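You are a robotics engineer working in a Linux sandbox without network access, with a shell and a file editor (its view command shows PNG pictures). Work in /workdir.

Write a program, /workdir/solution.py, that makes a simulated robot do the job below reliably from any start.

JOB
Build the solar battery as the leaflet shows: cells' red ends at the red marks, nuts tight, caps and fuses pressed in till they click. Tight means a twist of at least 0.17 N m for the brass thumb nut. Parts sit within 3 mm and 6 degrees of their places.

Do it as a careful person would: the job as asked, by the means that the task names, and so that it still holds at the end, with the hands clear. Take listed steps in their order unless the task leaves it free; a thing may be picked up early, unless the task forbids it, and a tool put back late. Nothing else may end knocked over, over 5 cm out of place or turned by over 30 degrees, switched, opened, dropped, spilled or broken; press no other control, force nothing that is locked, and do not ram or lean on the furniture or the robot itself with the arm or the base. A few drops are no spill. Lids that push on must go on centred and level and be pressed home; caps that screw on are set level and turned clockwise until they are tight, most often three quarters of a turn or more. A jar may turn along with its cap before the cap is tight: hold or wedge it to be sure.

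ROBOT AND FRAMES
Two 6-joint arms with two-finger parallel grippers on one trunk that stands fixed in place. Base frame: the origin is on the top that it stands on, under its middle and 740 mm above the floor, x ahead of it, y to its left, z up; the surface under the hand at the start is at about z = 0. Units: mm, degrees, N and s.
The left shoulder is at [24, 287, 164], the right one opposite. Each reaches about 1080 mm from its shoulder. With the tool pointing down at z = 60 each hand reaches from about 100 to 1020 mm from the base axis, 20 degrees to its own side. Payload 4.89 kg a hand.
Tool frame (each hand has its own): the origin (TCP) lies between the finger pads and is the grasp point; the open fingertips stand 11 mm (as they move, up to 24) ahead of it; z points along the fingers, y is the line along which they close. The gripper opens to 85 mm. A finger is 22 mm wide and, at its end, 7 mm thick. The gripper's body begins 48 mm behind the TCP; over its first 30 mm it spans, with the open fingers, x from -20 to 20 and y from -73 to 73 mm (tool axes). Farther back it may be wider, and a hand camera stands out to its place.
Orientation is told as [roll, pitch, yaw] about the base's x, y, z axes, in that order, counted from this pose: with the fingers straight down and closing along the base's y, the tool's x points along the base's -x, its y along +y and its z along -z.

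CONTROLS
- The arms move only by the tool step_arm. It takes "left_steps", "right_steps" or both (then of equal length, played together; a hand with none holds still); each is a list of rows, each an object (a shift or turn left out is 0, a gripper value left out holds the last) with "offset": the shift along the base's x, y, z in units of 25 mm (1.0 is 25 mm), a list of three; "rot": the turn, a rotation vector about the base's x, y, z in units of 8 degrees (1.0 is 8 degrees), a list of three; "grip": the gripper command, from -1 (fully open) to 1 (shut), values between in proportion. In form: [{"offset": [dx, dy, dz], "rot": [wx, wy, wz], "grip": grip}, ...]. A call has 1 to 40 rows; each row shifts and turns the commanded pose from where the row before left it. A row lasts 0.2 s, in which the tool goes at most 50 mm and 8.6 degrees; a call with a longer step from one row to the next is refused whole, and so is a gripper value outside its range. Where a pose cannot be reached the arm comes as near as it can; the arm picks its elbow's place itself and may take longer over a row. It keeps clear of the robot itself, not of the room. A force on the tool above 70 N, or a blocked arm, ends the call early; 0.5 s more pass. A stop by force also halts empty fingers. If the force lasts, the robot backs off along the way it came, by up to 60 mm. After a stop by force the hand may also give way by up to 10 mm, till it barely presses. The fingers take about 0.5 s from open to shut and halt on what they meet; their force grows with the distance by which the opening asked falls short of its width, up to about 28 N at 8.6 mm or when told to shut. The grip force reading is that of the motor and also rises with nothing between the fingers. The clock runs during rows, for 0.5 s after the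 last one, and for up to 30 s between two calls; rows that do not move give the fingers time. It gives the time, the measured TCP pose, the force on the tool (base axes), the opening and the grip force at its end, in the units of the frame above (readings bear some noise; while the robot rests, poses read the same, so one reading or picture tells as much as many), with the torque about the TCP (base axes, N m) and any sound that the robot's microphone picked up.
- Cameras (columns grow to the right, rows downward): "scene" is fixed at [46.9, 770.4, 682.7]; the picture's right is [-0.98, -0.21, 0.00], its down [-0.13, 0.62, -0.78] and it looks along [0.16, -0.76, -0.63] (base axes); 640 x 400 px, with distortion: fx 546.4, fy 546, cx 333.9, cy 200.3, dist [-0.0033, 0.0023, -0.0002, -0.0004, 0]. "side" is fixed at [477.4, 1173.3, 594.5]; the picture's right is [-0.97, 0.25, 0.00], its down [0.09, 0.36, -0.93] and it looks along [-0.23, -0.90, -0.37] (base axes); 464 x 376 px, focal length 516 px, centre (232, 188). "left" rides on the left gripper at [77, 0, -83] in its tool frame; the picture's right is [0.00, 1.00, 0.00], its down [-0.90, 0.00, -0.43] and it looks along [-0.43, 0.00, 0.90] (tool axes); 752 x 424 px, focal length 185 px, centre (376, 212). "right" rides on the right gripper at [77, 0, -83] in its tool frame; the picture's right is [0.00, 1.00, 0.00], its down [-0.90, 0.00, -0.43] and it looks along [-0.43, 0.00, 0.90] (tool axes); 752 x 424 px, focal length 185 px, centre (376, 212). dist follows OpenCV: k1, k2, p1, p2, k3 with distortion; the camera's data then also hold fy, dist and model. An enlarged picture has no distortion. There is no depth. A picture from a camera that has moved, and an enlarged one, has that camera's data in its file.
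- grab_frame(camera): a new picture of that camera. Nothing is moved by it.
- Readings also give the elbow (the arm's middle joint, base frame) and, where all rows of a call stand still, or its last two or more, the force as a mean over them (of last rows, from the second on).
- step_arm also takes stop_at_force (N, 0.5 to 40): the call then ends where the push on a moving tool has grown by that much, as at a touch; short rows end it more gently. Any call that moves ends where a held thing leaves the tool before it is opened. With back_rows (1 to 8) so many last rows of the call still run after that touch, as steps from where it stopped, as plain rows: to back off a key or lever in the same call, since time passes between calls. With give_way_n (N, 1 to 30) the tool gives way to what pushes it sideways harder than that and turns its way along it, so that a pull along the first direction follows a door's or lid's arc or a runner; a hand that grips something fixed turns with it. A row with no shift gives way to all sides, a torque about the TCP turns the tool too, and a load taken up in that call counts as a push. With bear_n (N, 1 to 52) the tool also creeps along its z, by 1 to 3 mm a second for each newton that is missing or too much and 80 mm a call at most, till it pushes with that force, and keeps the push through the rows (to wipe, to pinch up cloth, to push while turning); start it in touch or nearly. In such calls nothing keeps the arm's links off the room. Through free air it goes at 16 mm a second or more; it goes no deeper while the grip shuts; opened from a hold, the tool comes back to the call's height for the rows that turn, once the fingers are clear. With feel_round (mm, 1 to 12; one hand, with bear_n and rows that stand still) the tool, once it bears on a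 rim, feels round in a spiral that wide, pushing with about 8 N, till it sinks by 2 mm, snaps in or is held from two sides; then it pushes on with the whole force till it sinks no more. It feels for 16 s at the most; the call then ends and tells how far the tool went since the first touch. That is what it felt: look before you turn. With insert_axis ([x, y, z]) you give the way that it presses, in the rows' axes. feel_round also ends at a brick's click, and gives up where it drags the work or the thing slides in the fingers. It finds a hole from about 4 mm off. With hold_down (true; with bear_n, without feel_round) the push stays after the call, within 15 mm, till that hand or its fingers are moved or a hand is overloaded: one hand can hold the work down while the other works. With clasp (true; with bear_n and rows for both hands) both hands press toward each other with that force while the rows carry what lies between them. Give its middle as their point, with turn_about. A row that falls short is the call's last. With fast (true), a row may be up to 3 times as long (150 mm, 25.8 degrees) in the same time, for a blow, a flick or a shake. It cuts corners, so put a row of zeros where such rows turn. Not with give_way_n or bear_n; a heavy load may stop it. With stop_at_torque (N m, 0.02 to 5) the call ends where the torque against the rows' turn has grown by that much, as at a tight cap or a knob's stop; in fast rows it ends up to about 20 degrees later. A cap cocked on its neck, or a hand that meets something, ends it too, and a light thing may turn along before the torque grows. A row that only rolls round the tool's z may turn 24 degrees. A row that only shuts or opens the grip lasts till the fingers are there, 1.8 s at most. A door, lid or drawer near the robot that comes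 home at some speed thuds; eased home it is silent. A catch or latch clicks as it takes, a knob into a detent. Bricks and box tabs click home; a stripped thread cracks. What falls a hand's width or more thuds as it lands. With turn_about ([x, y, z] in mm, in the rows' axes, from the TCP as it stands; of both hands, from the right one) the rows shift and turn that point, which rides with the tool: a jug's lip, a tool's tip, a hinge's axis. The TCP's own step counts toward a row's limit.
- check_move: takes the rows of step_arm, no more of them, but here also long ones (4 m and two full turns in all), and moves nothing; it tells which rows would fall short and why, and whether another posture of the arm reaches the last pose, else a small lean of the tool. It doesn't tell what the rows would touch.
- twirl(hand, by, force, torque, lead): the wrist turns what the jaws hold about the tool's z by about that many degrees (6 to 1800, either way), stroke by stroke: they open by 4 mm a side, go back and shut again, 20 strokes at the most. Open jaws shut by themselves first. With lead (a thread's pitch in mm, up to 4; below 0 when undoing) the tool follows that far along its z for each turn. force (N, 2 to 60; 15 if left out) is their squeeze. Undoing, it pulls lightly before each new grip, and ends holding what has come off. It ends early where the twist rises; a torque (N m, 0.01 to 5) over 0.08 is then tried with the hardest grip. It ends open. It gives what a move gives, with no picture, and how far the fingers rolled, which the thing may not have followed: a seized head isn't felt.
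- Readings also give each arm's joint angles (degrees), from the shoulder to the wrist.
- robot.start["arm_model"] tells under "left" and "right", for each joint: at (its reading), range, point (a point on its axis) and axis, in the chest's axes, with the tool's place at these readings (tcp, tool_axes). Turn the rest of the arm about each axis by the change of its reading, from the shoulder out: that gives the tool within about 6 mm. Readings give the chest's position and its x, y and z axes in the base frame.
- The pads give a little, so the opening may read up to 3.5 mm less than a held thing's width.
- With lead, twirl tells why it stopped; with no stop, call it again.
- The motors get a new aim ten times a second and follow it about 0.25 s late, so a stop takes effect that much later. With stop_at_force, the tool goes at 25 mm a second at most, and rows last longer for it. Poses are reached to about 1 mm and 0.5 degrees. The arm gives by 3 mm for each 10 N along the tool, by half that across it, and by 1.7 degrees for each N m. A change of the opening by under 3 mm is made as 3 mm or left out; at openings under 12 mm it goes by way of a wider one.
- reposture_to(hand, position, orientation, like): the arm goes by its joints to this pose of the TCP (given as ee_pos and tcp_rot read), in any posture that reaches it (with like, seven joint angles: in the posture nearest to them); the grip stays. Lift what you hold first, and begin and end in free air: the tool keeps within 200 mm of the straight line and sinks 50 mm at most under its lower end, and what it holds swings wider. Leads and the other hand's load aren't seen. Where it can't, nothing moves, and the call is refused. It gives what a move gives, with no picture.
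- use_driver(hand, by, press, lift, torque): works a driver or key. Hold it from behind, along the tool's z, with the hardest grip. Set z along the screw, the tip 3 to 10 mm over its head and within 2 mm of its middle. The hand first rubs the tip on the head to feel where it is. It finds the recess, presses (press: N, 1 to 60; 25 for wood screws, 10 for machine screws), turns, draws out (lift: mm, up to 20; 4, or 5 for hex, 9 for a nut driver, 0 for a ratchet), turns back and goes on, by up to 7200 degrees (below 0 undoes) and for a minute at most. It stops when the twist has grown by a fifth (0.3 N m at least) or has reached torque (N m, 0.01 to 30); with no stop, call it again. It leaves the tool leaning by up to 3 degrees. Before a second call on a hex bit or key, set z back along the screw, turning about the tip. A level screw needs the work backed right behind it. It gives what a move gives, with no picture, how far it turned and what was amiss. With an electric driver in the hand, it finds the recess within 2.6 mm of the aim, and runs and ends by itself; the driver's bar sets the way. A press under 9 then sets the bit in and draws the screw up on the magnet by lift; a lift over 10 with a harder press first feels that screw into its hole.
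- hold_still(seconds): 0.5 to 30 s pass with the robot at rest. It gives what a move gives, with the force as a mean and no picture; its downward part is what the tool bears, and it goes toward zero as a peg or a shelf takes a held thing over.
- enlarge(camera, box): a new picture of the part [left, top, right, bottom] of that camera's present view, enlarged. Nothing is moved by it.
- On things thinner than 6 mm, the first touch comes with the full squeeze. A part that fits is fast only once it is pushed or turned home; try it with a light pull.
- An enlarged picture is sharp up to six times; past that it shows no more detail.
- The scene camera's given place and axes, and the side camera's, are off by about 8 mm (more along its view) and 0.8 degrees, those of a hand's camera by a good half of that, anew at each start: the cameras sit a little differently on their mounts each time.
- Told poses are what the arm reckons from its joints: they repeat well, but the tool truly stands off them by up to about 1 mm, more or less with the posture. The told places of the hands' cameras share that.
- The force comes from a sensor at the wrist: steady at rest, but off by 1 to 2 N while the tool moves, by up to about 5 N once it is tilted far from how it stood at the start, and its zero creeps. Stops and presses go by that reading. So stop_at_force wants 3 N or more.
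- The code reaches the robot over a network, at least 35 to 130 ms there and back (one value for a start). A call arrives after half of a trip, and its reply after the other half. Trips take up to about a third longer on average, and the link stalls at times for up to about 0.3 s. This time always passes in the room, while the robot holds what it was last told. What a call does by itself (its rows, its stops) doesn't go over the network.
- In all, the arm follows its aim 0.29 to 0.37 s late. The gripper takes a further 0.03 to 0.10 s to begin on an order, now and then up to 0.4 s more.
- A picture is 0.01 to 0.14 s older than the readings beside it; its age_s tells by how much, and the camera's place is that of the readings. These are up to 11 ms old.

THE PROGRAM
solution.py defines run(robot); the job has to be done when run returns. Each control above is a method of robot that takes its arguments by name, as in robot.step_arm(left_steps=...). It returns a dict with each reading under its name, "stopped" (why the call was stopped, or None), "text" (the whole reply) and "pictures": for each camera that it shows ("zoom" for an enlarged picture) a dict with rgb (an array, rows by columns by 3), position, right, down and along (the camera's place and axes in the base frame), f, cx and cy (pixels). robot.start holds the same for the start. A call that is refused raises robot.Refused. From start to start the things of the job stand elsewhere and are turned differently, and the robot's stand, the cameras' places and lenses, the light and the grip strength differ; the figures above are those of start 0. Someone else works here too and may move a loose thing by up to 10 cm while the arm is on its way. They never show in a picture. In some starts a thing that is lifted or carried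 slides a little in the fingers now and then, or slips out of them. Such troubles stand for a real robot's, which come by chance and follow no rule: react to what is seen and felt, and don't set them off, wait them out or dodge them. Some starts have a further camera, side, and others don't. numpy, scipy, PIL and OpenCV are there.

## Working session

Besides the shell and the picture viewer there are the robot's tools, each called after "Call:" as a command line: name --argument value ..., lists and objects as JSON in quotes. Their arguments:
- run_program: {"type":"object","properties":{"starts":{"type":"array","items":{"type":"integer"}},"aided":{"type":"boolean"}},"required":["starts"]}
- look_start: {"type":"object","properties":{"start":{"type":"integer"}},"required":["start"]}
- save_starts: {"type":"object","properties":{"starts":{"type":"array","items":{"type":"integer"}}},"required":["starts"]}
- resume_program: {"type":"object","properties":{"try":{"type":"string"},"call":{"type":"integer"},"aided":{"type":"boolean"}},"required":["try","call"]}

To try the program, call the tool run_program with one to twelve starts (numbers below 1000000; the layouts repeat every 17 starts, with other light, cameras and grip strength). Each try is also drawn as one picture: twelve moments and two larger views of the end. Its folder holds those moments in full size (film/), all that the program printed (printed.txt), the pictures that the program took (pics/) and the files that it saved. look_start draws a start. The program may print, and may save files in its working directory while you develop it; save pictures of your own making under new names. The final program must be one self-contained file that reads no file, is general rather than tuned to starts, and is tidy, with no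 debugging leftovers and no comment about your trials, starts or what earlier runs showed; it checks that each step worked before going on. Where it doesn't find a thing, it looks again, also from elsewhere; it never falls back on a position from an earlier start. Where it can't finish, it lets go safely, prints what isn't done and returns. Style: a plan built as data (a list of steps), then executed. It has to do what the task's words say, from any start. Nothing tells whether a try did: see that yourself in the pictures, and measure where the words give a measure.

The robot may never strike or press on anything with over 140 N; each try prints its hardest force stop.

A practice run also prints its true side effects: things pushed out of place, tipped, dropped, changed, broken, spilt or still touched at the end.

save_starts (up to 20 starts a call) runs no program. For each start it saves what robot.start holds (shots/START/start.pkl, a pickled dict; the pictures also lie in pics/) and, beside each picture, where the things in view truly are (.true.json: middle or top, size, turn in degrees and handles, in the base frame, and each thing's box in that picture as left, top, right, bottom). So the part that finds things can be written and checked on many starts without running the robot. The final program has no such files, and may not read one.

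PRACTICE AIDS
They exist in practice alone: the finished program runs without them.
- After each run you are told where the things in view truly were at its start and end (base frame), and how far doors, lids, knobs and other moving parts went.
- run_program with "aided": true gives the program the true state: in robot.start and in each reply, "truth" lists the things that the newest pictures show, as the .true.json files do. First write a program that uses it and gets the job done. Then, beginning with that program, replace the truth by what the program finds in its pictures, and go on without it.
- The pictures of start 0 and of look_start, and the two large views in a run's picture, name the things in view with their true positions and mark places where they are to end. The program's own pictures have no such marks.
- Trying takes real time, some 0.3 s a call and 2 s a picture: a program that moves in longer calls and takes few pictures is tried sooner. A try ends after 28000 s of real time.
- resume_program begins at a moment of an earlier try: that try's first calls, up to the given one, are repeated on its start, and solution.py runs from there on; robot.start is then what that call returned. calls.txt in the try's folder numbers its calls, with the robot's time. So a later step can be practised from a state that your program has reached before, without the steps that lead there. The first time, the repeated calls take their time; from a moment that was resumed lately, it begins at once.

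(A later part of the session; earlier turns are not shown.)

```bash
cd /workdir; cat dev/src/40_room.py
```

```text
# ---------------------------------------------------------------- room to move

class Relief:
    """The height of things over a patch of the table, also when they are thickened by some margins."""

    def __init__(self, things, low, high, pitch, margins, floor=0.0):
        self.low, self.pitch = np.array(low[:2], float), pitch
        self.shape = np.ceil((np.array(high[:2]) - self.low) / pitch).astype(int)
        heights = np.full(self.shape, floor, np.float32)
        for thing in things:
            back = inverse(thing.pose)
            for solid in thing.part.solids:
                cells = self.cells(apply(thing.pose, solid.corners))
                (x0, y0), (x1, y1) = cells.min(0), cells.max(0) + 1
                if solid.half[2] > PAINT and x1 - x0 > 1 and y1 - y0 > 1:
                    places = np.moveaxis(np.mgrid[x0:x1, y0:y1, :1][..., 0], 0, -1) * pitch + [*self.low, 500]
                    drop = cast([solid], apply(back, places), np.broadcast_to(-back[:3, 2], places.shape))[0]
                    heights[x0:x1, y0:y1] = np.maximum(heights[x0:x1, y0:y1], 500 - drop)
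        sizes = [2 * round(margin / pitch) + 1 for margin in margins]
        self.levels = [cv2.dilate(heights, cv2.getStructuringElement(cv2.MORPH_ELLIPSE, (size, size))) for size in sizes]

    def cells(self, points):
        return np.clip(np.rint((points[..., :2] - self.low) / self.pitch).astype(int), 0, self.shape - 1)

    def headroom(self, points):
        """For each margin, how far the points lie above the things."""
        cells = self.cells(points)
        flat = cells[..., 0] * self.shape[1] + cells[..., 1]
        return np.array([points[..., 2] - level.ravel()[flat] for level in self.levels])


class Table:
    """What a survey shows besides the parts: where the table is bare, the trays and the leaflet."""
    PITCH = 4

    def __init__(self, views):
        self.grid = np.moveaxis(np.mgrid[0:700:self.PITCH, -1100:1300:self.PITCH, 6:7][..., 0], 0, -1).astype(float)
        self.elbow_room = self.PITCH * cv2.distanceTransform(self.seen(views, "table", 3, 1), cv2.DIST_L2, 3)
        self.fixtures, self.back = [], 560
        for patch in self.patches(self.seen(views, "wood", 3, 5), 8000):
            (x, y), (length, width), angle = cv2.minAreaRect(patch.astype(np.float32))
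            rims = [box("any", (5, width + 2, 10.5), side * (length - 3) / 2) for side in (-1, 1)]
            rims += [box("any", (length + 2, 5, 10.5), 0, side * (width - 3) / 2) for side in (-1, 1)]
            self.fixtures.append(Thing(Part("tray", [box("any", (length, width, 6))] + rims), shift(x, y) @ turn(Z, angle)))
        for patch in self.patches(self.seen(views, "white", 7, 7) * (self.grid[..., 0] > 450), 6000)[:1]:
            self.back = np.percentile(patch[:, 0], 0.5)
            foot = patch[patch[:, 0] < self.back + 50, 1]
            sheet = Part("leaflet", [box("any", (300, np.ptp(foot) + 20, 8), 150, 0, -4)])
            self.fixtures.append(Thing(sheet, shift(self.back, (foot.min() + foot.max()) / 2) @ turn(Y, -50)))

    def seen(self, views, colour, closing, opening):
        mask = np.uint8(np.max([view.likeness_at(self.grid, colour) > 0.5 for view in views], 0))
        mask = cv2.morphologyEx(mask, cv2.MORPH_CLOSE, np.ones((closing, closing)))
        return cv2.morphologyEx(mask, cv2.MORPH_OPEN, np.ones((opening, opening)))

    def patches(self, mask, least_area):
        _, labels, stats, _ = cv2.connectedComponentsWithStats(np.uint8(mask))
        areas = stats[1:, cv2.CC_STAT_AREA] * self.PITCH ** 2
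        return [self.grid[labels == index + 1][:, :2] for index in np.argsort(-areas) if areas[index] > least_area]

    def free_spots(self, radius, things):
        """Places, some way apart, where a part of that radius has the bare table to itself; the roomiest first."""
        spots, room = self.grid[::5, ::5].reshape(-1, 3) * [1, 1, 0], self.elbow_room[::5, ::5].ravel()
        for thing in things:
            local = apply(inverse(thing.pose), spots + thing.centre * Z) - thing.part.centre
            apart = norm(np.maximum(abs(local) - np.ptp(thing.part.corners, axis=0) / 2, 0))
            room = np.minimum(room, apart - 0.4 * thing.corners[:, 2].max())
        room = np.where((spots[:, 0] > 100) & (spots[:, 0] < self.back - 20), np.minimum(room - radius, 50), 0)
        return spots[room > 15], room[room > 15]


class Room:
    """Where the arms may go: clear of themselves, the walls and the fixed cameras. While one works, the other stands aside."""

    def __init__(self, robot, arms):
        self.arms = arms
        self.cameras = np.array([picture["position"] for name, picture in robot.start["pictures"].items()
                                 if name in ("scene", "side")])
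        self.sides = (min(arms[1].pose[1, 3] - 470, -520), max(arms[0].pose[1, 3] + 250, 900))
        self.stands, self.parked = {}, {}
        for arm in arms:
            stands = np.array([shift(*arm.root[:2]) @ turn(Z, arm.side * swing) @ shift(reach, -arm.side * arm.wrist_offset, 270)
                               @ turn(Z, -arm.side * swing / 2) @ TOOL_DOWN
                               for swing, reach in ((65, 380), (95, 300), (45, 330), (30, 400), (15, 400), (0, 400), (-15, 400))])
            self.stands[arm] = stands[np.argsort(self.leeway(arm, arm.balls(stands)) < 5, kind="stable")[:3]]
            self.stands[arm] = self.stands[arm][np.r_[True, self.leeway(arm, arm.balls(self.stands[arm][1:])) >= 5]]

    def other(self, arm):
        return self.arms[arm is self.arms[0]]

    def leeway(self, arm, balls):
        """For each pose, how far the arm is from coming too near itself or the room."""
        limb, radii = balls[:, LIMB], BALL_RADII[LIMB]
        return np.min([gaps(balls, balls, HAND, TRUNK) - 22,
                       (limb[..., 1] - radii).min(1) - self.sides[0], self.sides[1] - (limb[..., 1] + radii).max(1),
                       730 - (limb[..., 0] + radii).max(1),
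                       (norm(limb[..., :2] - [-40, 0]) - radii).min(1) - 35,
                       (norm(limb[:, :, None] - self.cameras).min(2) - radii).min(1) - 70], 0)

    def passing(self, arm, balls):
        """For each stand of the other arm and each pose, how far the arm is from coming too near it."""
        other = self.other(arm)
        return np.array([gaps(balls, stand, OUTER) - 22 for stand in other.balls(self.stands[other])])

    def strain(self, arm, tools):
        """A cost for each tool pose: small where the arm is at ease, infinite where it can't or mustn't be."""
        angles, corners, in_reach = arm.posture(tools)
        balls = arm.balls(tools)
        room = np.minimum(self.leeway(arm, balls), self.passing(arm, balls).max(0))
        cost = (np.clip(1 - room / 30, 0, 1) + np.clip(abs(angles[:, 3]) - 140, 0, 30) / 60
                + np.clip(norm(corners[:, -1] - arm.root) - 680, 0, 200) / 150)
        return np.where(in_reach & (room > 0), cost, np.inf)

    def way(self, arm, start, end):
        """Poses that lead from start to end, if need be by a bow round the arm's own column or away from the wall."""
        direct = arm.path(start, end)
        middle = direct[len(direct) // 2 - 1]
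        outward = unit((middle[:3, 3] - arm.root) * [1, 1, 0])
        for bow in (0, -60, 60, -130, 130, -220):
            via = shift(*bow * outward) @ middle
            tools = arm.path(start, via, 6) + arm.path(via, end, 6)
            if np.isfinite(self.strain(arm, np.array(tools[1:-1]))).all():
                return tools
        return direct

    def stand_for(self, arm, tools):
        """The number of the stand at which the other arm leaves the most room for these poses."""
        other = self.other(arm)
        room = np.minimum(self.passing(arm, arm.balls(np.array(tools))).min(1), 25)
        return np.argmax(room + 4 * (np.arange(len(room)) == self.parked.get(other)))


# ---------------------------------------------------------------- choosing grips

def pad_points(opening):
    return np.array([(x, side * (opening / 2 + 3), fingertip(opening) - back)
                     for x in (-11, 0, 11) for side in (-1, 1) for back in (-1, 8, 16)])


@functools.lru_cache(None)
def grips_of(part):
    """Ways to hold a part: the tool's poses in the part's frame, the widths, and costs for the poorer holds."""
    grips = []
    for number, pinch in enumerate(part.pinches):
        faces, closing = pinch.faces, np.eye(3)[pinch.axis]
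        width = 2 * faces.half[pinch.axis]
        face = np.array(list(itertools.product(np.linspace(-0.95, 0.95, 20), repeat=2)))
        face = np.insert(face, pinch.axis, 0, 1) * faces.half
        area = 4 * faces.half.prod() / faces.half[pinch.axis]
        for slant in range(0, 360, 15):
            along = apply(turn(closing, slant), -X if pinch.axis == 2 else -Z)
            across, extent = np.cross(closing, along), abs(along) @ faces.half
            for depth, offset in itertools.product((5, 6.5, 8, 11, 14, 17), (0, -5, 5, -10, 10) if slant % 90 else (0,)):
                tip = (depth - extent) * along + offset * across
                held = face[((face - tip) @ along < 0) & (abs((face - tip) @ across) < 11)]
                hold = len(held) / len(face) * area
                if depth > 2 * extent - 1.9 or hold < 45:
                    continue
                tool = pose(faces.centre + tip - fingertip(width) * along, np.c_[across, closing, along])
                pads = apply(tool, pad_points(width))
                if ((apply(inverse(tool), part.corners)[:, 2] < fingertip(width) - 48).any()
                        or any((abs(pads - solid.centre) < solid.half).all(1).any() for solid in part.solids)):
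                    continue
                cost = 3 * max(0, 1 - hold / min(0.7 * area, 300)) + abs(held.mean(0) @ across) / 8 + 0.3 * number
                turns = ([turn(Z, spin) @ tool for spin in range(0, 360, 15)] if faces.round else [tool, tool @ turn(Z, 180)])
                grips += [(each, width, cost) for each in turns]
    return tuple(np.array(each) for each in zip(*grips))


@functools.lru_cache(None)
def hand_points(opening):
    solids = gripper(opening).solids
    return np.vstack([solid_edges(solid, 999 * X, 5)[0] for solid in solids] + [gripper(opening).corners])


def leans(tools):
    return angle_between(tools[..., :3, 2], -Z)


@dataclass
class Carry:
    """How a thing is taken and where it goes. grip: the tool's pose in the thing's frame."""
    cost: float
    arm: Arm
    grip: np.ndarray
    width: float
    opening: float
    target: np.ndarray = None
    staged: bool = False


class Surroundings:
    """The things that a hand has to keep clear of, and what it costs to be among them."""
    STEEPEST = 52
    RELEASE = 5

    def __init__(self, room, things, shunned=()):
        self.room, self.things, self.shunned = room, things, shunned
        self.coarse = Relief(things, (-100, -1200), (900, 1400), 6, (45,))
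        self.top = 22 + max([100] + [thing.corners[:, 2].max() for thing in things if thing.part.name != "leaflet"])

    def close_up(self, point, floor=0.0):
        return Relief(self.things, point - 260, point + 260, 1, (1.4, 3, 7), floor)

    def lifted(self, tools, load=None):
        """The tool poses raised, if need be, until the hand and its load (points in the tool's frame) clear everything."""
        points = np.vstack([gripper(30).corners] + ([] if load is None else [load]))
        points = points @ np.swapaxes(tools[:, :3, :3], 1, 2) + tools[:, None, :3, 3]
        tools = tools.copy()
        tools[:, 2, 3] += np.maximum(np.maximum(self.top - points[..., 2], 10 - self.coarse.headroom(points)[0]).max(1), 0)
        return tools

    def arm_cost(self, arm, tools, load=None):
        cost = np.maximum(self.room.strain(arm, tools), self.room.strain(arm, self.lifted(tools, load)))
        wrist_room = self.coarse.headroom(arm.balls(tools)[:, WRIST])[0] - BALL_RADII[WRIST]
        cost = np.where((wrist_room.min(1) > 0) & (leans(tools) < self.STEEPEST), cost + leans(tools) / 25, np.inf)
        for tool in self.shunned:
            alike = (norm(tools[:, :3, 3] - tool[:3, 3]) < 25) & (angle_between(tools[:, :3, 0], tool[:3, 0]) < 25)
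            cost = cost + 1.5 * alike
        return cost

    @staticmethod
    def hand_cost(relief, tools, openings):
        points = np.vstack([hand_points(round(opening)) for opening in openings])
        touches = np.hstack([relief.headroom(points @ np.swapaxes(some[:, :3, :3], 1, 2) + some[:, None, :3, 3]).min(-1) < 1
                             for some in np.array_split(tools, 1 + len(tools) // 100)])
        return np.where(touches[0], np.inf, 0.9 * touches[1] + 0.4 * touches[2])

    def takes(self, thing, arms, suits):
        """Ways to take the thing, the cheapest first, with grips that suit."""
        grips, widths, costs = grips_of(thing.part)
        tools = thing.pose @ grips
        usable = np.flatnonzero((leans(tools) < self.STEEPEST) & (abs(tools[:, 2, 1]) < 0.35) & suits(grips))
        relief = self.close_up(thing.centre, max(0.0, min(thing.corners[:, 2].min(), 6)))
        found = []
        for width in set(widths[usable]):
            some = usable[widths[usable] == width]
            by_arm = [self.arm_cost(arm, tools[some]) + costs[some] + 0.1 * abs(tools[some, 2, 1]) * 57 for arm in arms]
            worth_it = np.argsort(np.min(by_arm, 0))[:min(600, np.isfinite(np.min(by_arm, 0)).sum())]
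            if not len(worth_it):
                continue
            openings = [min(width + extra, 85) for extra in (16, 8)]
            by_opening = np.array([self.hand_cost(relief, tools[some[worth_it]], (width, opening)) + extra_cost
                                   for opening, extra_cost in zip(openings, (0, 0.5))])
            for arm, arm_costs in zip(arms, by_arm):
                found += [Carry(cost, arm, grips[index], width, openings[choice]) for cost, index, choice
                          in zip(arm_costs[worth_it] + by_opening.min(0), some[worth_it], by_opening.argmin(0))
                          if np.isfinite(cost)]
        return sorted(found, key=lambda carry: carry.cost)

    def with_target(self, part, carry, targets, relief, extra=0.0):
        """The carry with the cheapest of the targets."""
        tools = targets @ carry.grip
        costs = self.arm_cost(carry.arm, tools, apply(inverse(carry.grip), part.corners)) + extra
        costs = costs + abs(carry.arm.posture(tools)[0][:, 3]) / 900
        near = np.argsort(costs)[:24]
        costs = costs[near] + self.hand_cost(relief, tools[near], (carry.width + self.RELEASE,))
        return dataclasses.replace(carry, cost=carry.cost + costs.min(), target=targets[near[costs.argmin()]])

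    def to_seat(self, thing, step, seat, arms):
        """The cheapest way to carry the thing straight to its seat, or None."""
        targets, relief = seat_poses(step, seat), self.close_up(seat[:3, 3])
        takes = self.takes(thing, arms, lambda grips: (leans(grips) <= step.lean + 1) & (abs(grips[:, 2, 1]) < 0.1))
        best = None
        for arm in arms:
            for carry in [each for each in takes if each.arm is arm][:40]:
                if best is None or carry.cost < best.cost - 0.15:
                    carry = self.with_target(thing.part, carry, targets, relief)
                    best = carry if carry.cost < (best.cost if best else np.inf) else best
        return best

    def to_table(self, thing, takes, up, spots):
        """Ways to set the thing down on one of the spots with that axis up, the cheapest first."""
        rest = resting(thing.part, up)
        places, room = spots
        extra = (50 - room) / 25 + norm(places - thing.centre) / 400
        chosen = []
        for index in np.argsort(extra):
            if len(chosen) < 10 and all(norm(places[index] - places[other]) > 90 for other in chosen):
                chosen.append(index)
        carries = []
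        for index in chosen:
            targets = np.array([shift(*places[index]) @ turn(Z, spin) @ rest for spin in range(0, 360, 30)])
            relief = Relief(self.things, places[index] - 200, places[index] + 200, 3, (3, 6, 12))
            for arm in self.room.arms:
                fitting = [carry for carry in takes if carry.arm is arm and leans(rest @ carry.grip) < self.STEEPEST
                           and apply(rest @ carry.grip, pad_points(carry.width))[:, 2].min() > 0.3]
                carries += [self.with_target(thing.part, carry, targets, relief, extra[index]) for carry in fitting[:2]]
        return sorted((dataclasses.replace(carry, staged=True) for carry in carries if np.isfinite(carry.cost)),
                      key=lambda carry: carry.cost)


def seat_poses(step, seat):
    """The seat as the part may take it, however it is turned."""
    return np.array([seat @ turn(Z, spin) for spin in np.arange(0, 360, 360 / step.part.symmetry)])
```

```bash
cd /workdir; cat dev/src/50_bench.py
```

```text
# ---------------------------------------------------------------- knowing where things are

class Bench:
    """The arms and all that is known of the table; moves the cameras about to keep that knowledge fresh."""
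    SURVEYS = ((0, 0), (120, 15), (-120, -15), (60, 30))

    def __init__(self, robot):
        self.arms = [Arm(robot, "left"), Arm(robot, "right")]
        self.room = Room(robot, self.arms)
        self.span = (self.arms[1].pose[1, 3] - 100, min(self.arms[0].pose[1, 3] + 300, 680))
        self.base, self.table, self.surveys = None, None, 0
        self.loose, self.mounted, self.shunned = [], {}, []

    @property
    def assembly(self):
        return [self.base, *self.mounted.values()] if self.base else []

    def parts(self, *without):
        return [thing for thing in self.assembly + self.loose if thing not in without]

    def surroundings(self, *without):
        return Surroundings(self.room, self.parts(*without) + (self.table.fixtures if self.table else []), self.shunned)

    def travel(self, arm, tool, load=None, opening=None, parking=False):
        """Takes the hand up, and then over everything to the pose or to the clear height above it."""
        around = self.surroundings(load)
        points = None if load is None else apply(inverse(arm.pose), load.corners)
        risen, above = around.lifted(np.array([arm.aim, tool]), points)
        way = around.lifted(np.array(self.room.way(arm, risen, above)), points)
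        if risen[2, 3] > arm.aim[2, 3] + 1:
            arm.move([risen], pace=20)
        if not parking:
            self.make_way(arm, [*way, tool])
        self.room.parked.pop(arm, None)
        arm.move(list(way), opening=opening, pace=30 if load else 45)

    def make_way(self, arm, tools):
        """Has the other arm stand aside for these poses of the arm."""
        other, number = self.room.other(arm), self.room.stand_for(arm, tools)
        if self.room.parked.get(other) != number:
            self.travel(other, self.room.stands[other][number], parking=True)
            self.room.parked[other] = number

    def sweep(self):
        """Pictures of the whole table; each sweep takes them from other places than the one before."""
        offset, yaw = self.SURVEYS[self.surveys % len(self.SURVEYS)]
        self.surveys += 1
        count = int(np.ceil((self.span[1] - self.span[0]) / 250)) + 1
        stations = np.clip(np.linspace(*self.span, count) + offset, *self.span)
        views = []
        for arm in self.arms:
            mine = sorted((y for y in stations if (y - np.median(stations)) * arm.side > -10), key=lambda y: -arm.side * y)
            shots = [(shift(x, y, 335) @ turn(Z, yaw) @ turn(Y, tilt) @ TOOL_DOWN, edges)
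                     for y in mine for x, tilt, edges in ((340, 10, (20, 310)), (440, 0, (270, 590)))]
            taken = []
            for tool, edges in shots:
                if np.isfinite(self.room.strain(arm, tool[None])[0]):
                    self.travel(arm, tool, opening=85)
                    taken.append(arm.picture([(x, tool[1, 3] + y, 0) for x in edges for y in (-215, 215)], 0))
            if arm.table_colour is None:
                arm.table_colour = table_colour([view.rgb for view in taken])
            views += taken
        return views

    def survey(self):
        """Finds the base and all loose parts afresh."""
        views = self.sweep()
        self.find_base(views)
        self.table = self.table or Table(views)
        for arm in self.arms[::-1]:
            if not arm.calibrated:
                self.calibrate(arm)
        self.loose = identify(FAMILIES, views, self.assembly, self.on_table)

    def on_table(self, point):
        return point[0] < self.table.back + 5 and abs(point[1] - self.base.centre[1]) < 620

    def find_base(self, views):
        """Finds the base, with what is mounted on it, wherever it stands in the views."""
        solids = [dataclasses.replace(solid, centre=apply(step.seat, solid.centre))
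                  for step in self.mounted for solid in step.part.solids]
        built = Part("battery", BASE.solids + solids, BASE.spots) if solids else BASE
        found = [thing for arm in self.arms
                 for thing in search(built, [view for view in views if view.arm is arm], [], lambda point: True, (0,))]
        if not found:
            raise Trouble("the base is not to be seen")
        best = max(found, key=standing).pose
        level = shift(*best[:2, 3]) @ turn(Z, np.degrees(np.arctan2(best[1, 0], best[0, 0])))
        self.base = self.base or Thing(BASE, level)
        change = level @ inverse(self.base.pose)
        for thing in self.assembly:
            thing.pose = change @ thing.pose

    def calibrate(self, arm):
        """Looks at the base from six sides to learn how the camera sits on the hand."""
        around, plates = self.surroundings(), self.base.centre * [1, 1, 0] + 84 * Z
        tools = around.lifted(np.array([arm.viewpoint(plates, height, yaw, 8, aside) for yaw in range(0, 360, 30)
                                        for height in (150, 270) for aside in (-25, 0, 25)]))
        tools = tools[self.room.strain(arm, tools) < 0.6]
        traits = np.c_[tools[:, :3, 3] / 100, 1.5 * tools[:, :2, 0]]
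        chosen = [0]
        while len(chosen) < min(6, len(tools)):
            chosen.append(norm(traits[:, None] - traits[chosen]).min(1).argmax())
        if len(chosen) > 1:
            views = []
            for tool in sorted(tools[chosen], key=lambda each: arm.posture(each[None])[0][0, 3]):
                self.travel(arm, tool)
                views.append(arm.picture(self.base.corners, 5))
            arm.calibrated = calibrate(arm, views, self.base)

    def look(self, thing, margin, arms, like=None):
        """Two pictures of the thing from places that see it unhindered; like: a tool pose to stay near to."""
        around, others = self.surroundings(), self.parts(thing)
        height = max(240 - thing.centre[2], 150, 1.7 * thing.part.radius, 1.9 * margin)
        options = []
        for arm, yaw, tilt in itertools.product(arms, range(0, 360, 30), (0, 20, -20)):
            tools = around.lifted(np.array([arm.viewpoint(thing.centre, height, yaw, ahead, aside, tilt)
                                            for ahead, aside in ((-5, -12), (22, 12))]))
            cost = self.room.strain(arm, tools).sum() + abs(tilt) / 30 + (tools[:, 2, 3].mean() - thing.centre[2]) / 100
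            if np.isfinite(cost):
                rolls = arm.posture(np.array([tools[1], arm.aim if like is None else like]))[0][:, 3]
                cost += np.ptp(rolls) / 200 + 4 * sum(hidden(thing, (tool @ arm.mount)[:3, 3], others) for tool in tools)
                options.append((cost, arm, tools))
        if not options:
            raise Trouble(f"no camera gets near the {thing.part.name}")
        _, arm, tools = min(options, key=lambda option: option[0])
        views = []
        for tool in tools:
            self.travel(arm, tool, opening=85)
            views.append(arm.picture(thing.corners, margin))
        return views

    def inspect(self, thing, arms, like=None):
        """Looks closely at where a loose thing was seen, and round about if it has gone; gives it as it lies now."""
        families = [family for family in FAMILIES if thing.part in family]
        levels = {3, max(3, round(thing.corners[:, 2].min() / 10) * 10)}
        for margin in (18, 130, 18):
            views = self.look(thing, margin, arms, like)
            self.loose = [other for other in self.loose if other is not thing]
            reach, centre = thing.part.radius + margin, thing.centre
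            found = identify(families, views, self.parts(), lambda point: norm((point - centre)[:2]) < reach, tuple(levels))
            found = [each for each in found if not any(overlap(each, other) for other in self.loose)]
            self.loose += found
            alike = [each for each in found if each.part is thing.part]
            if alike:
                thing = max(alike, key=standing)
                if margin < 100:
                    return thing, views
            elif margin > 100:
                break
        raise Trouble(f"the {thing.part.name} is not where it was")

    def follow_base(self, views, *others):
        """Fits the base and what is mounted on it to the views."""
        others = self.loose + [thing for thing in others if thing not in self.loose]
        play = (3, 3, 1.5, 0.3, 0.3, 2) if len(views) > 1 else (3, 3, 0.3, 0.2, 0.2, 2)
        before = [thing.pose for thing in self.assembly]
        if fit(self.assembly, views, others, play):
            return True
        for thing, frame in zip(self.assembly, before):
            thing.pose = frame
        return False

    def seat(self, step):
        """The step's seat, on the studs as they really stand."""
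        seat = self.base.pose @ step.seat
        studs = [(apply(self.base.pose @ other.seat, stud), apply(thing.pose, stud))
                 for other, thing in self.mounted.items() if other.part is CELL for stud in ((0, 33, 85), (0, -33, 85))]
        studs += [(apply(self.base.pose, post),) * 2 for post in ((104, 33, 94), (-104, -33, 94))]
        studs = np.array([each for each in studs if norm((each[0] - seat[:3, 3])[:2]) < 30])
        if not len(studs):
            return seat
        drawn, real = studs[:, 0] * [1, 1, 0], studs[:, 1] * [1, 1, 0]
        twist = np.degrees(np.cross(unit(drawn[0] - drawn[-1]), unit(real[0] - real[-1])))
        return moved(seat, np.r_[np.mean(real - drawn, 0), twist])
```

```bash
cd /workdir; cat dev/src/60_job.py
```

```text
# ---------------------------------------------------------------- doing the job

class Job(Bench):
    """Carries out the steps of the plan."""
    ATTEMPTS = 10
    TIGHT = 0.25

    def __init__(self, robot):
        super().__init__(robot)
        self.held = None

    def install(self, step):
        """Tries until the step's part sits in its seat; tells whether it does."""
        for _ in range(self.ATTEMPTS):
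            try:
                if self.attempt(step):
                    return True
            except Trouble as trouble:
                print(f"{step.label}: {trouble}")
                self.let_go()
        return False

    def attempt(self, step):
        """Takes a part to the step's seat or, if it lies badly for that, to a better place; tells whether it is mounted."""
        if not any(thing.part is step.part for thing in self.loose):
            self.survey()
        candidates = [thing for thing in self.loose if thing.part is step.part]
        if not candidates:
            raise Trouble(f"no {step.part.name} is to be seen")
        thing = max(candidates, key=lambda each: each.support - each.tilt / 300 - each.corners[:, 2].min() / -200)
        rough = self.surroundings(thing).to_seat(thing, step, self.seat(step), self.arms)
        thing, views = self.inspect(thing, *(([rough.arm], thing.pose @ rough.grip) if rough else (self.arms,)))
        carry = self.choose(step, thing)
        self.pick(thing, carry, views)
        if carry.staged:
            self.set_down(carry.target)
            return False
        self.insert(step, thing, carry)
        return self.complete(step, thing, carry.arm)

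    def choose(self, step, thing):
        """A carry to the seat or else one to the table that leads on to the seat."""
        around, seat = self.surroundings(thing), self.seat(step)
        direct = around.to_seat(thing, step, seat, self.arms)
        if direct and direct.cost < 5:
            return direct
        takes = around.takes(thing, self.arms, lambda grips: True)
        spots = self.table.free_spots(thing.part.radius, self.parts(thing))
        options = [(direct.cost - 4, direct)] if direct else []
        for up in thing.part.rests[int(step.lean > 0):][:2]:
            for carry in around.to_table(thing, takes, up, spots)[:4]:
                onward = around.to_seat(Thing(thing.part, carry.target), step, seat, self.arms)
                gain = thing.tilt - Thing(thing.part, carry.target).tilt
                if onward or gain > 45:
                    options.append((carry.cost / 2 + (onward.cost if onward else 20), carry))
        if not options:
            thing.support -= 0.2
            raise Trouble(f"the {thing.part.name} can't be reached")
        return min(options, key=lambda option: option[0])[1]

    def pick(self, thing, carry, views):
        arm = carry.arm
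        self.travel(arm, thing.pose @ carry.grip, opening=carry.opening)
        tool = thing.pose @ carry.grip
        clear = 15 + thing.corners[:, 2].max() - apply(tool, pad_points(carry.opening))[:, 2].min()
        self.descend(arm, shift(z=clear) @ tool, 8)
        view, others = arm.picture(thing.corners), self.parts(thing)
        if not fit([thing], [view], others, (2, 2, 0.2, 0.5, 0.5, 2), (2.5, 1.5)):
            raise Trouble(f"the {thing.part.name} has been moved")
        tool = thing.pose @ carry.grip
        self.descend(arm, tool, 6, slack=2)
        arm.grip(0)
        slip = step_between(inverse(carry.grip), inverse(arm.pose) @ thing.pose)
        carry.grip = inverse(moved(inverse(carry.grip), slip * [1, 0, 1, 0, 1, 0]))
        if not -3.5 < arm.width - carry.width < 2.5:
            self.shunned.append(tool)
            arm.grip(carry.opening)
            raise Trouble(f"the jaws didn't get hold of the {thing.part.name}")
        self.held = (thing, carry, thing.pose)

    def descend(self, arm, tool, force, slack=0.0):
        """Goes down to a pose where nothing should be in the way."""
        if tool[2, 3] < arm.aim[2, 3] and arm.lower(tool, force, 5) and arm.pose[2, 3] - tool[2, 3] > slack:
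            self.shunned.append(tool)
            raise Trouble(f"the {arm.name} hand met something on its way down")

    def carry_to(self, target):
        """Takes the held thing to the clear height over a pose."""
        thing, carry, _ = self.held
        thing.pose = carry.arm.pose @ inverse(carry.grip)
        try:
            self.travel(carry.arm, target @ carry.grip, thing)
        finally:
            thing.pose = carry.arm.pose @ inverse(carry.grip)
        if carry.arm.width < carry.width - 5:
            raise Trouble(f"the {thing.part.name} slipped out")

    def release(self):
        thing, carry, _ = self.held
        thing.pose, self.held = carry.arm.pose @ inverse(carry.grip), None
        carry.arm.grip(carry.width + Surroundings.RELEASE)

    def set_down(self, target):
        _, carry, _ = self.held
        self.carry_to(target)
        carry.arm.lower(shift(z=12) @ target @ carry.grip, 8, 5)
        carry.arm.lower(shift(z=-3) @ target @ carry.grip, 4, 1.5)
        self.release()

    def let_go(self):
        """Puts what is held back where it came from; of what has fallen, notes where to look for it."""
        if self.held:
            thing, carry, origin = self.held
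            try:
                if carry.arm.width > carry.width - 5:
                    self.set_down(origin)
            except Trouble:
                carry.arm.lower(shift(z=-thing.corners[:, 2].min()) @ carry.arm.aim, 6, 5)
            if self.held:
                self.release()
                thing.pose = shift(*thing.centre[:2], 3) @ resting(thing.part, Z)

    def line_up(self, step, thing, carry):
        """Looks at the held part over its seat; gives the tool's pose that would seat it."""
        arm, spin = carry.arm, pose(rotation=(inverse(self.seat(step)) @ carry.target)[:3, :3])
        places = [shift(*side * step.aside * (carry.target @ carry.grip)[:3, 1]) @ carry.target for side in (1, -1)]
        self.carry_to(min(places, key=lambda each: self.room.strain(arm, (shift(z=60) @ each @ carry.grip)[None])[0]))
        seated = Thing(thing.part, carry.target)
        view = arm.picture(np.vstack([seated.corners, thing.corners]), 45 if thing.part.radius < 100 else 5)
        if not self.follow_base([view], thing):
            raise Trouble("the base has been moved")
        if not fit([thing], [view], self.parts(thing), (1.5, 0.2, 0.7, 0.3, 3, 0.3), axes=arm.pose[:3, :3]):
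            raise Trouble(f"the {thing.part.name} has slid in the fingers")
        carry.grip = inverse(thing.pose) @ arm.pose
        carry.target = self.seat(step) @ spin
        if step.aside:
            self.carry_to(carry.target)
        return carry.target @ carry.grip

    def insert(self, step, thing, carry):
        """Puts the held part into its seat, feeling round for it if need be, and lets go."""
        arm, weight = carry.arm, 8 if thing.part is CELL else 4
        hops = [radius * np.array([np.cos(spin), np.sin(spin)]) for radius, count in ((0, 1), (0.9, 6), (1.8, 9))
                for spin in np.linspace(0, 2 * np.pi, count, endpoint=False)]
        for some in (hops[:1], hops):
            tool = self.line_up(step, thing, carry)
            for hop in some:
                arm.move([shift(*hop, step.entry + 4) @ tool], pace=8)
                arm.lower(shift(*hop, -1) @ tool, weight, 1.5)
                if arm.pose[2, 3] - tool[2, 3] < step.entry - 2.5:
                    if arm.pose[2, 3] - tool[2, 3] > step.let_go:
                        arm.bear(15, 2, give_way_n=3)
                    return self.release()
                arm.move([shift(z=4) @ arm.pose])
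        raise Trouble(f"the {thing.part.name} doesn't go in")

    def complete(self, step, thing, arm):
        """Tightens or presses the part as the step asks, and checks that it sits."""
        for _ in range(3):
            firm = {"tighten": self.tighten, "press": self.press}.get(step.finish, lambda *_: True)(step, thing, arm)
            error = self.check(step, thing, arm)
            if norm(error[:2]) > 2.5 or norm(error[3:]) > 8:
                break
            if firm and abs(error[2]) < 1.6 and norm(error[3:]) < 4:
                self.loose.remove(thing)
                self.mounted[step] = thing
                return True
            if not step.finish:
                self.press(step, thing, arm)
        raise Trouble(f"the {thing.part.name} doesn't sit right")

    def check(self, step, thing, arm):
        """Looks at a part that should be in its seat; gives how far it is from there."""
        views = self.look(thing, 45 if thing.part.radius < 100 else 5, [arm])
        self.follow_base(views)
        others = self.parts(thing)
        spins = seat_poses(step, self.seat(step))
        seat = spins[np.argmax(spins[:, :3, 0] @ thing.pose[:3, 0])]
        tries = [Thing(thing.part, shift(z=height) @ seat) for height in (0, step.entry / 2, step.entry)]
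        best = max((each for each in tries if fit([each], views, others, (3, 3, 3, 4, 4, 4))), key=standing, default=None)
        if best is None:
            raise Trouble(f"the {thing.part.name} isn't in its seat")
        thing.pose, thing.support = best.pose, best.support
        error = step_between(seat, thing.pose)
        return error * [1, 1, 1, 1, 1, thing.part.symmetry < ROUND]

    def stand_over(self, point, arm, opening, turning):
        """Brings an upright hand to just above a point, and gives the arm and its pose with the fingertips at the point."""
        around = self.surroundings()
        tools = np.array([shift(*point + fingertip(opening) * Z) @ turn(Z, yaw) @ TOOL_DOWN for yaw in range(0, 360, 15)])
        options = []
        for each in self.arms:
            costs = around.arm_cost(each, tools)
            rolls = each.posture(np.vstack([tools, each.aim[None]]))[0][:, 3]
            blocked = np.mean(np.isinf(costs[abs(rolls[:-1]) < 160])) * turning
            costs = costs + abs(rolls[:-1] - rolls[-1]) / 200 + 2 * (each is not arm) + 20 * blocked
            options.append((costs.min(), each, tools[costs.argmin()]))
        cost, arm, tool = min(options, key=lambda option: option[0])
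        if np.isinf(cost):
            raise Trouble("no hand can stand upright there")
        self.travel(arm, tool, opening=opening)
        self.make_way(arm, tools)
        return arm, tool

    def press(self, step, thing, arm):
        """Presses the part down with shut fingers; tells whether it has clicked."""
        top = self.seat(step)[:3, 3] * [1, 1, 0] + thing.corners[:, 2].max() * Z
        if not arm.clicked:
            arm, tool = self.stand_over(top, arm, 0, False)
            arm.lower(shift(z=-step.entry) @ tool, 5)
            for force in (30, 52) if step.finish else (15,):
                if not arm.clicked:
                    arm.bear(force, 2.5)
            arm.move([shift(z=15) @ tool], pace=10)
        return arm.clicked

    def tighten(self, step, thing, arm):
        """Runs the nut down its stud; tells whether it has come tight."""
        top = self.seat(step)[:3, 3] * [1, 1, 0] + thing.corners[:, 2].max() * Z
        arm, tool = self.stand_over(top - 6.5 * Z, arm, 34, True)
        self.descend(arm, tool, 6, slack=2)
        lowest = self.seat(step)[2, 3] + 9 + fingertip(24)
        for _ in range(5):
            if arm.twirl(self.TIGHT):
                return True
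            if arm.pose[2, 3] < lowest:
                break
        return False

    def withdraw(self):
        """Takes both hands up and away from the work."""
        for arm in self.arms:
            if arm not in self.room.parked:
                with contextlib.suppress(Trouble):
                    self.travel(arm, self.room.stands[arm][0], parking=True)


def run(robot):
    job = Job(robot)
    remaining = list(PLAN)
    while remaining:
        for arm in job.arms:
            arm.clicked = False
        if not job.install(remaining[0]):
            break
        remaining.pop(0)
    job.withdraw()
    print("Not done: " + ", ".join(step.label for step in remaining) if remaining else "The battery is built.")
```

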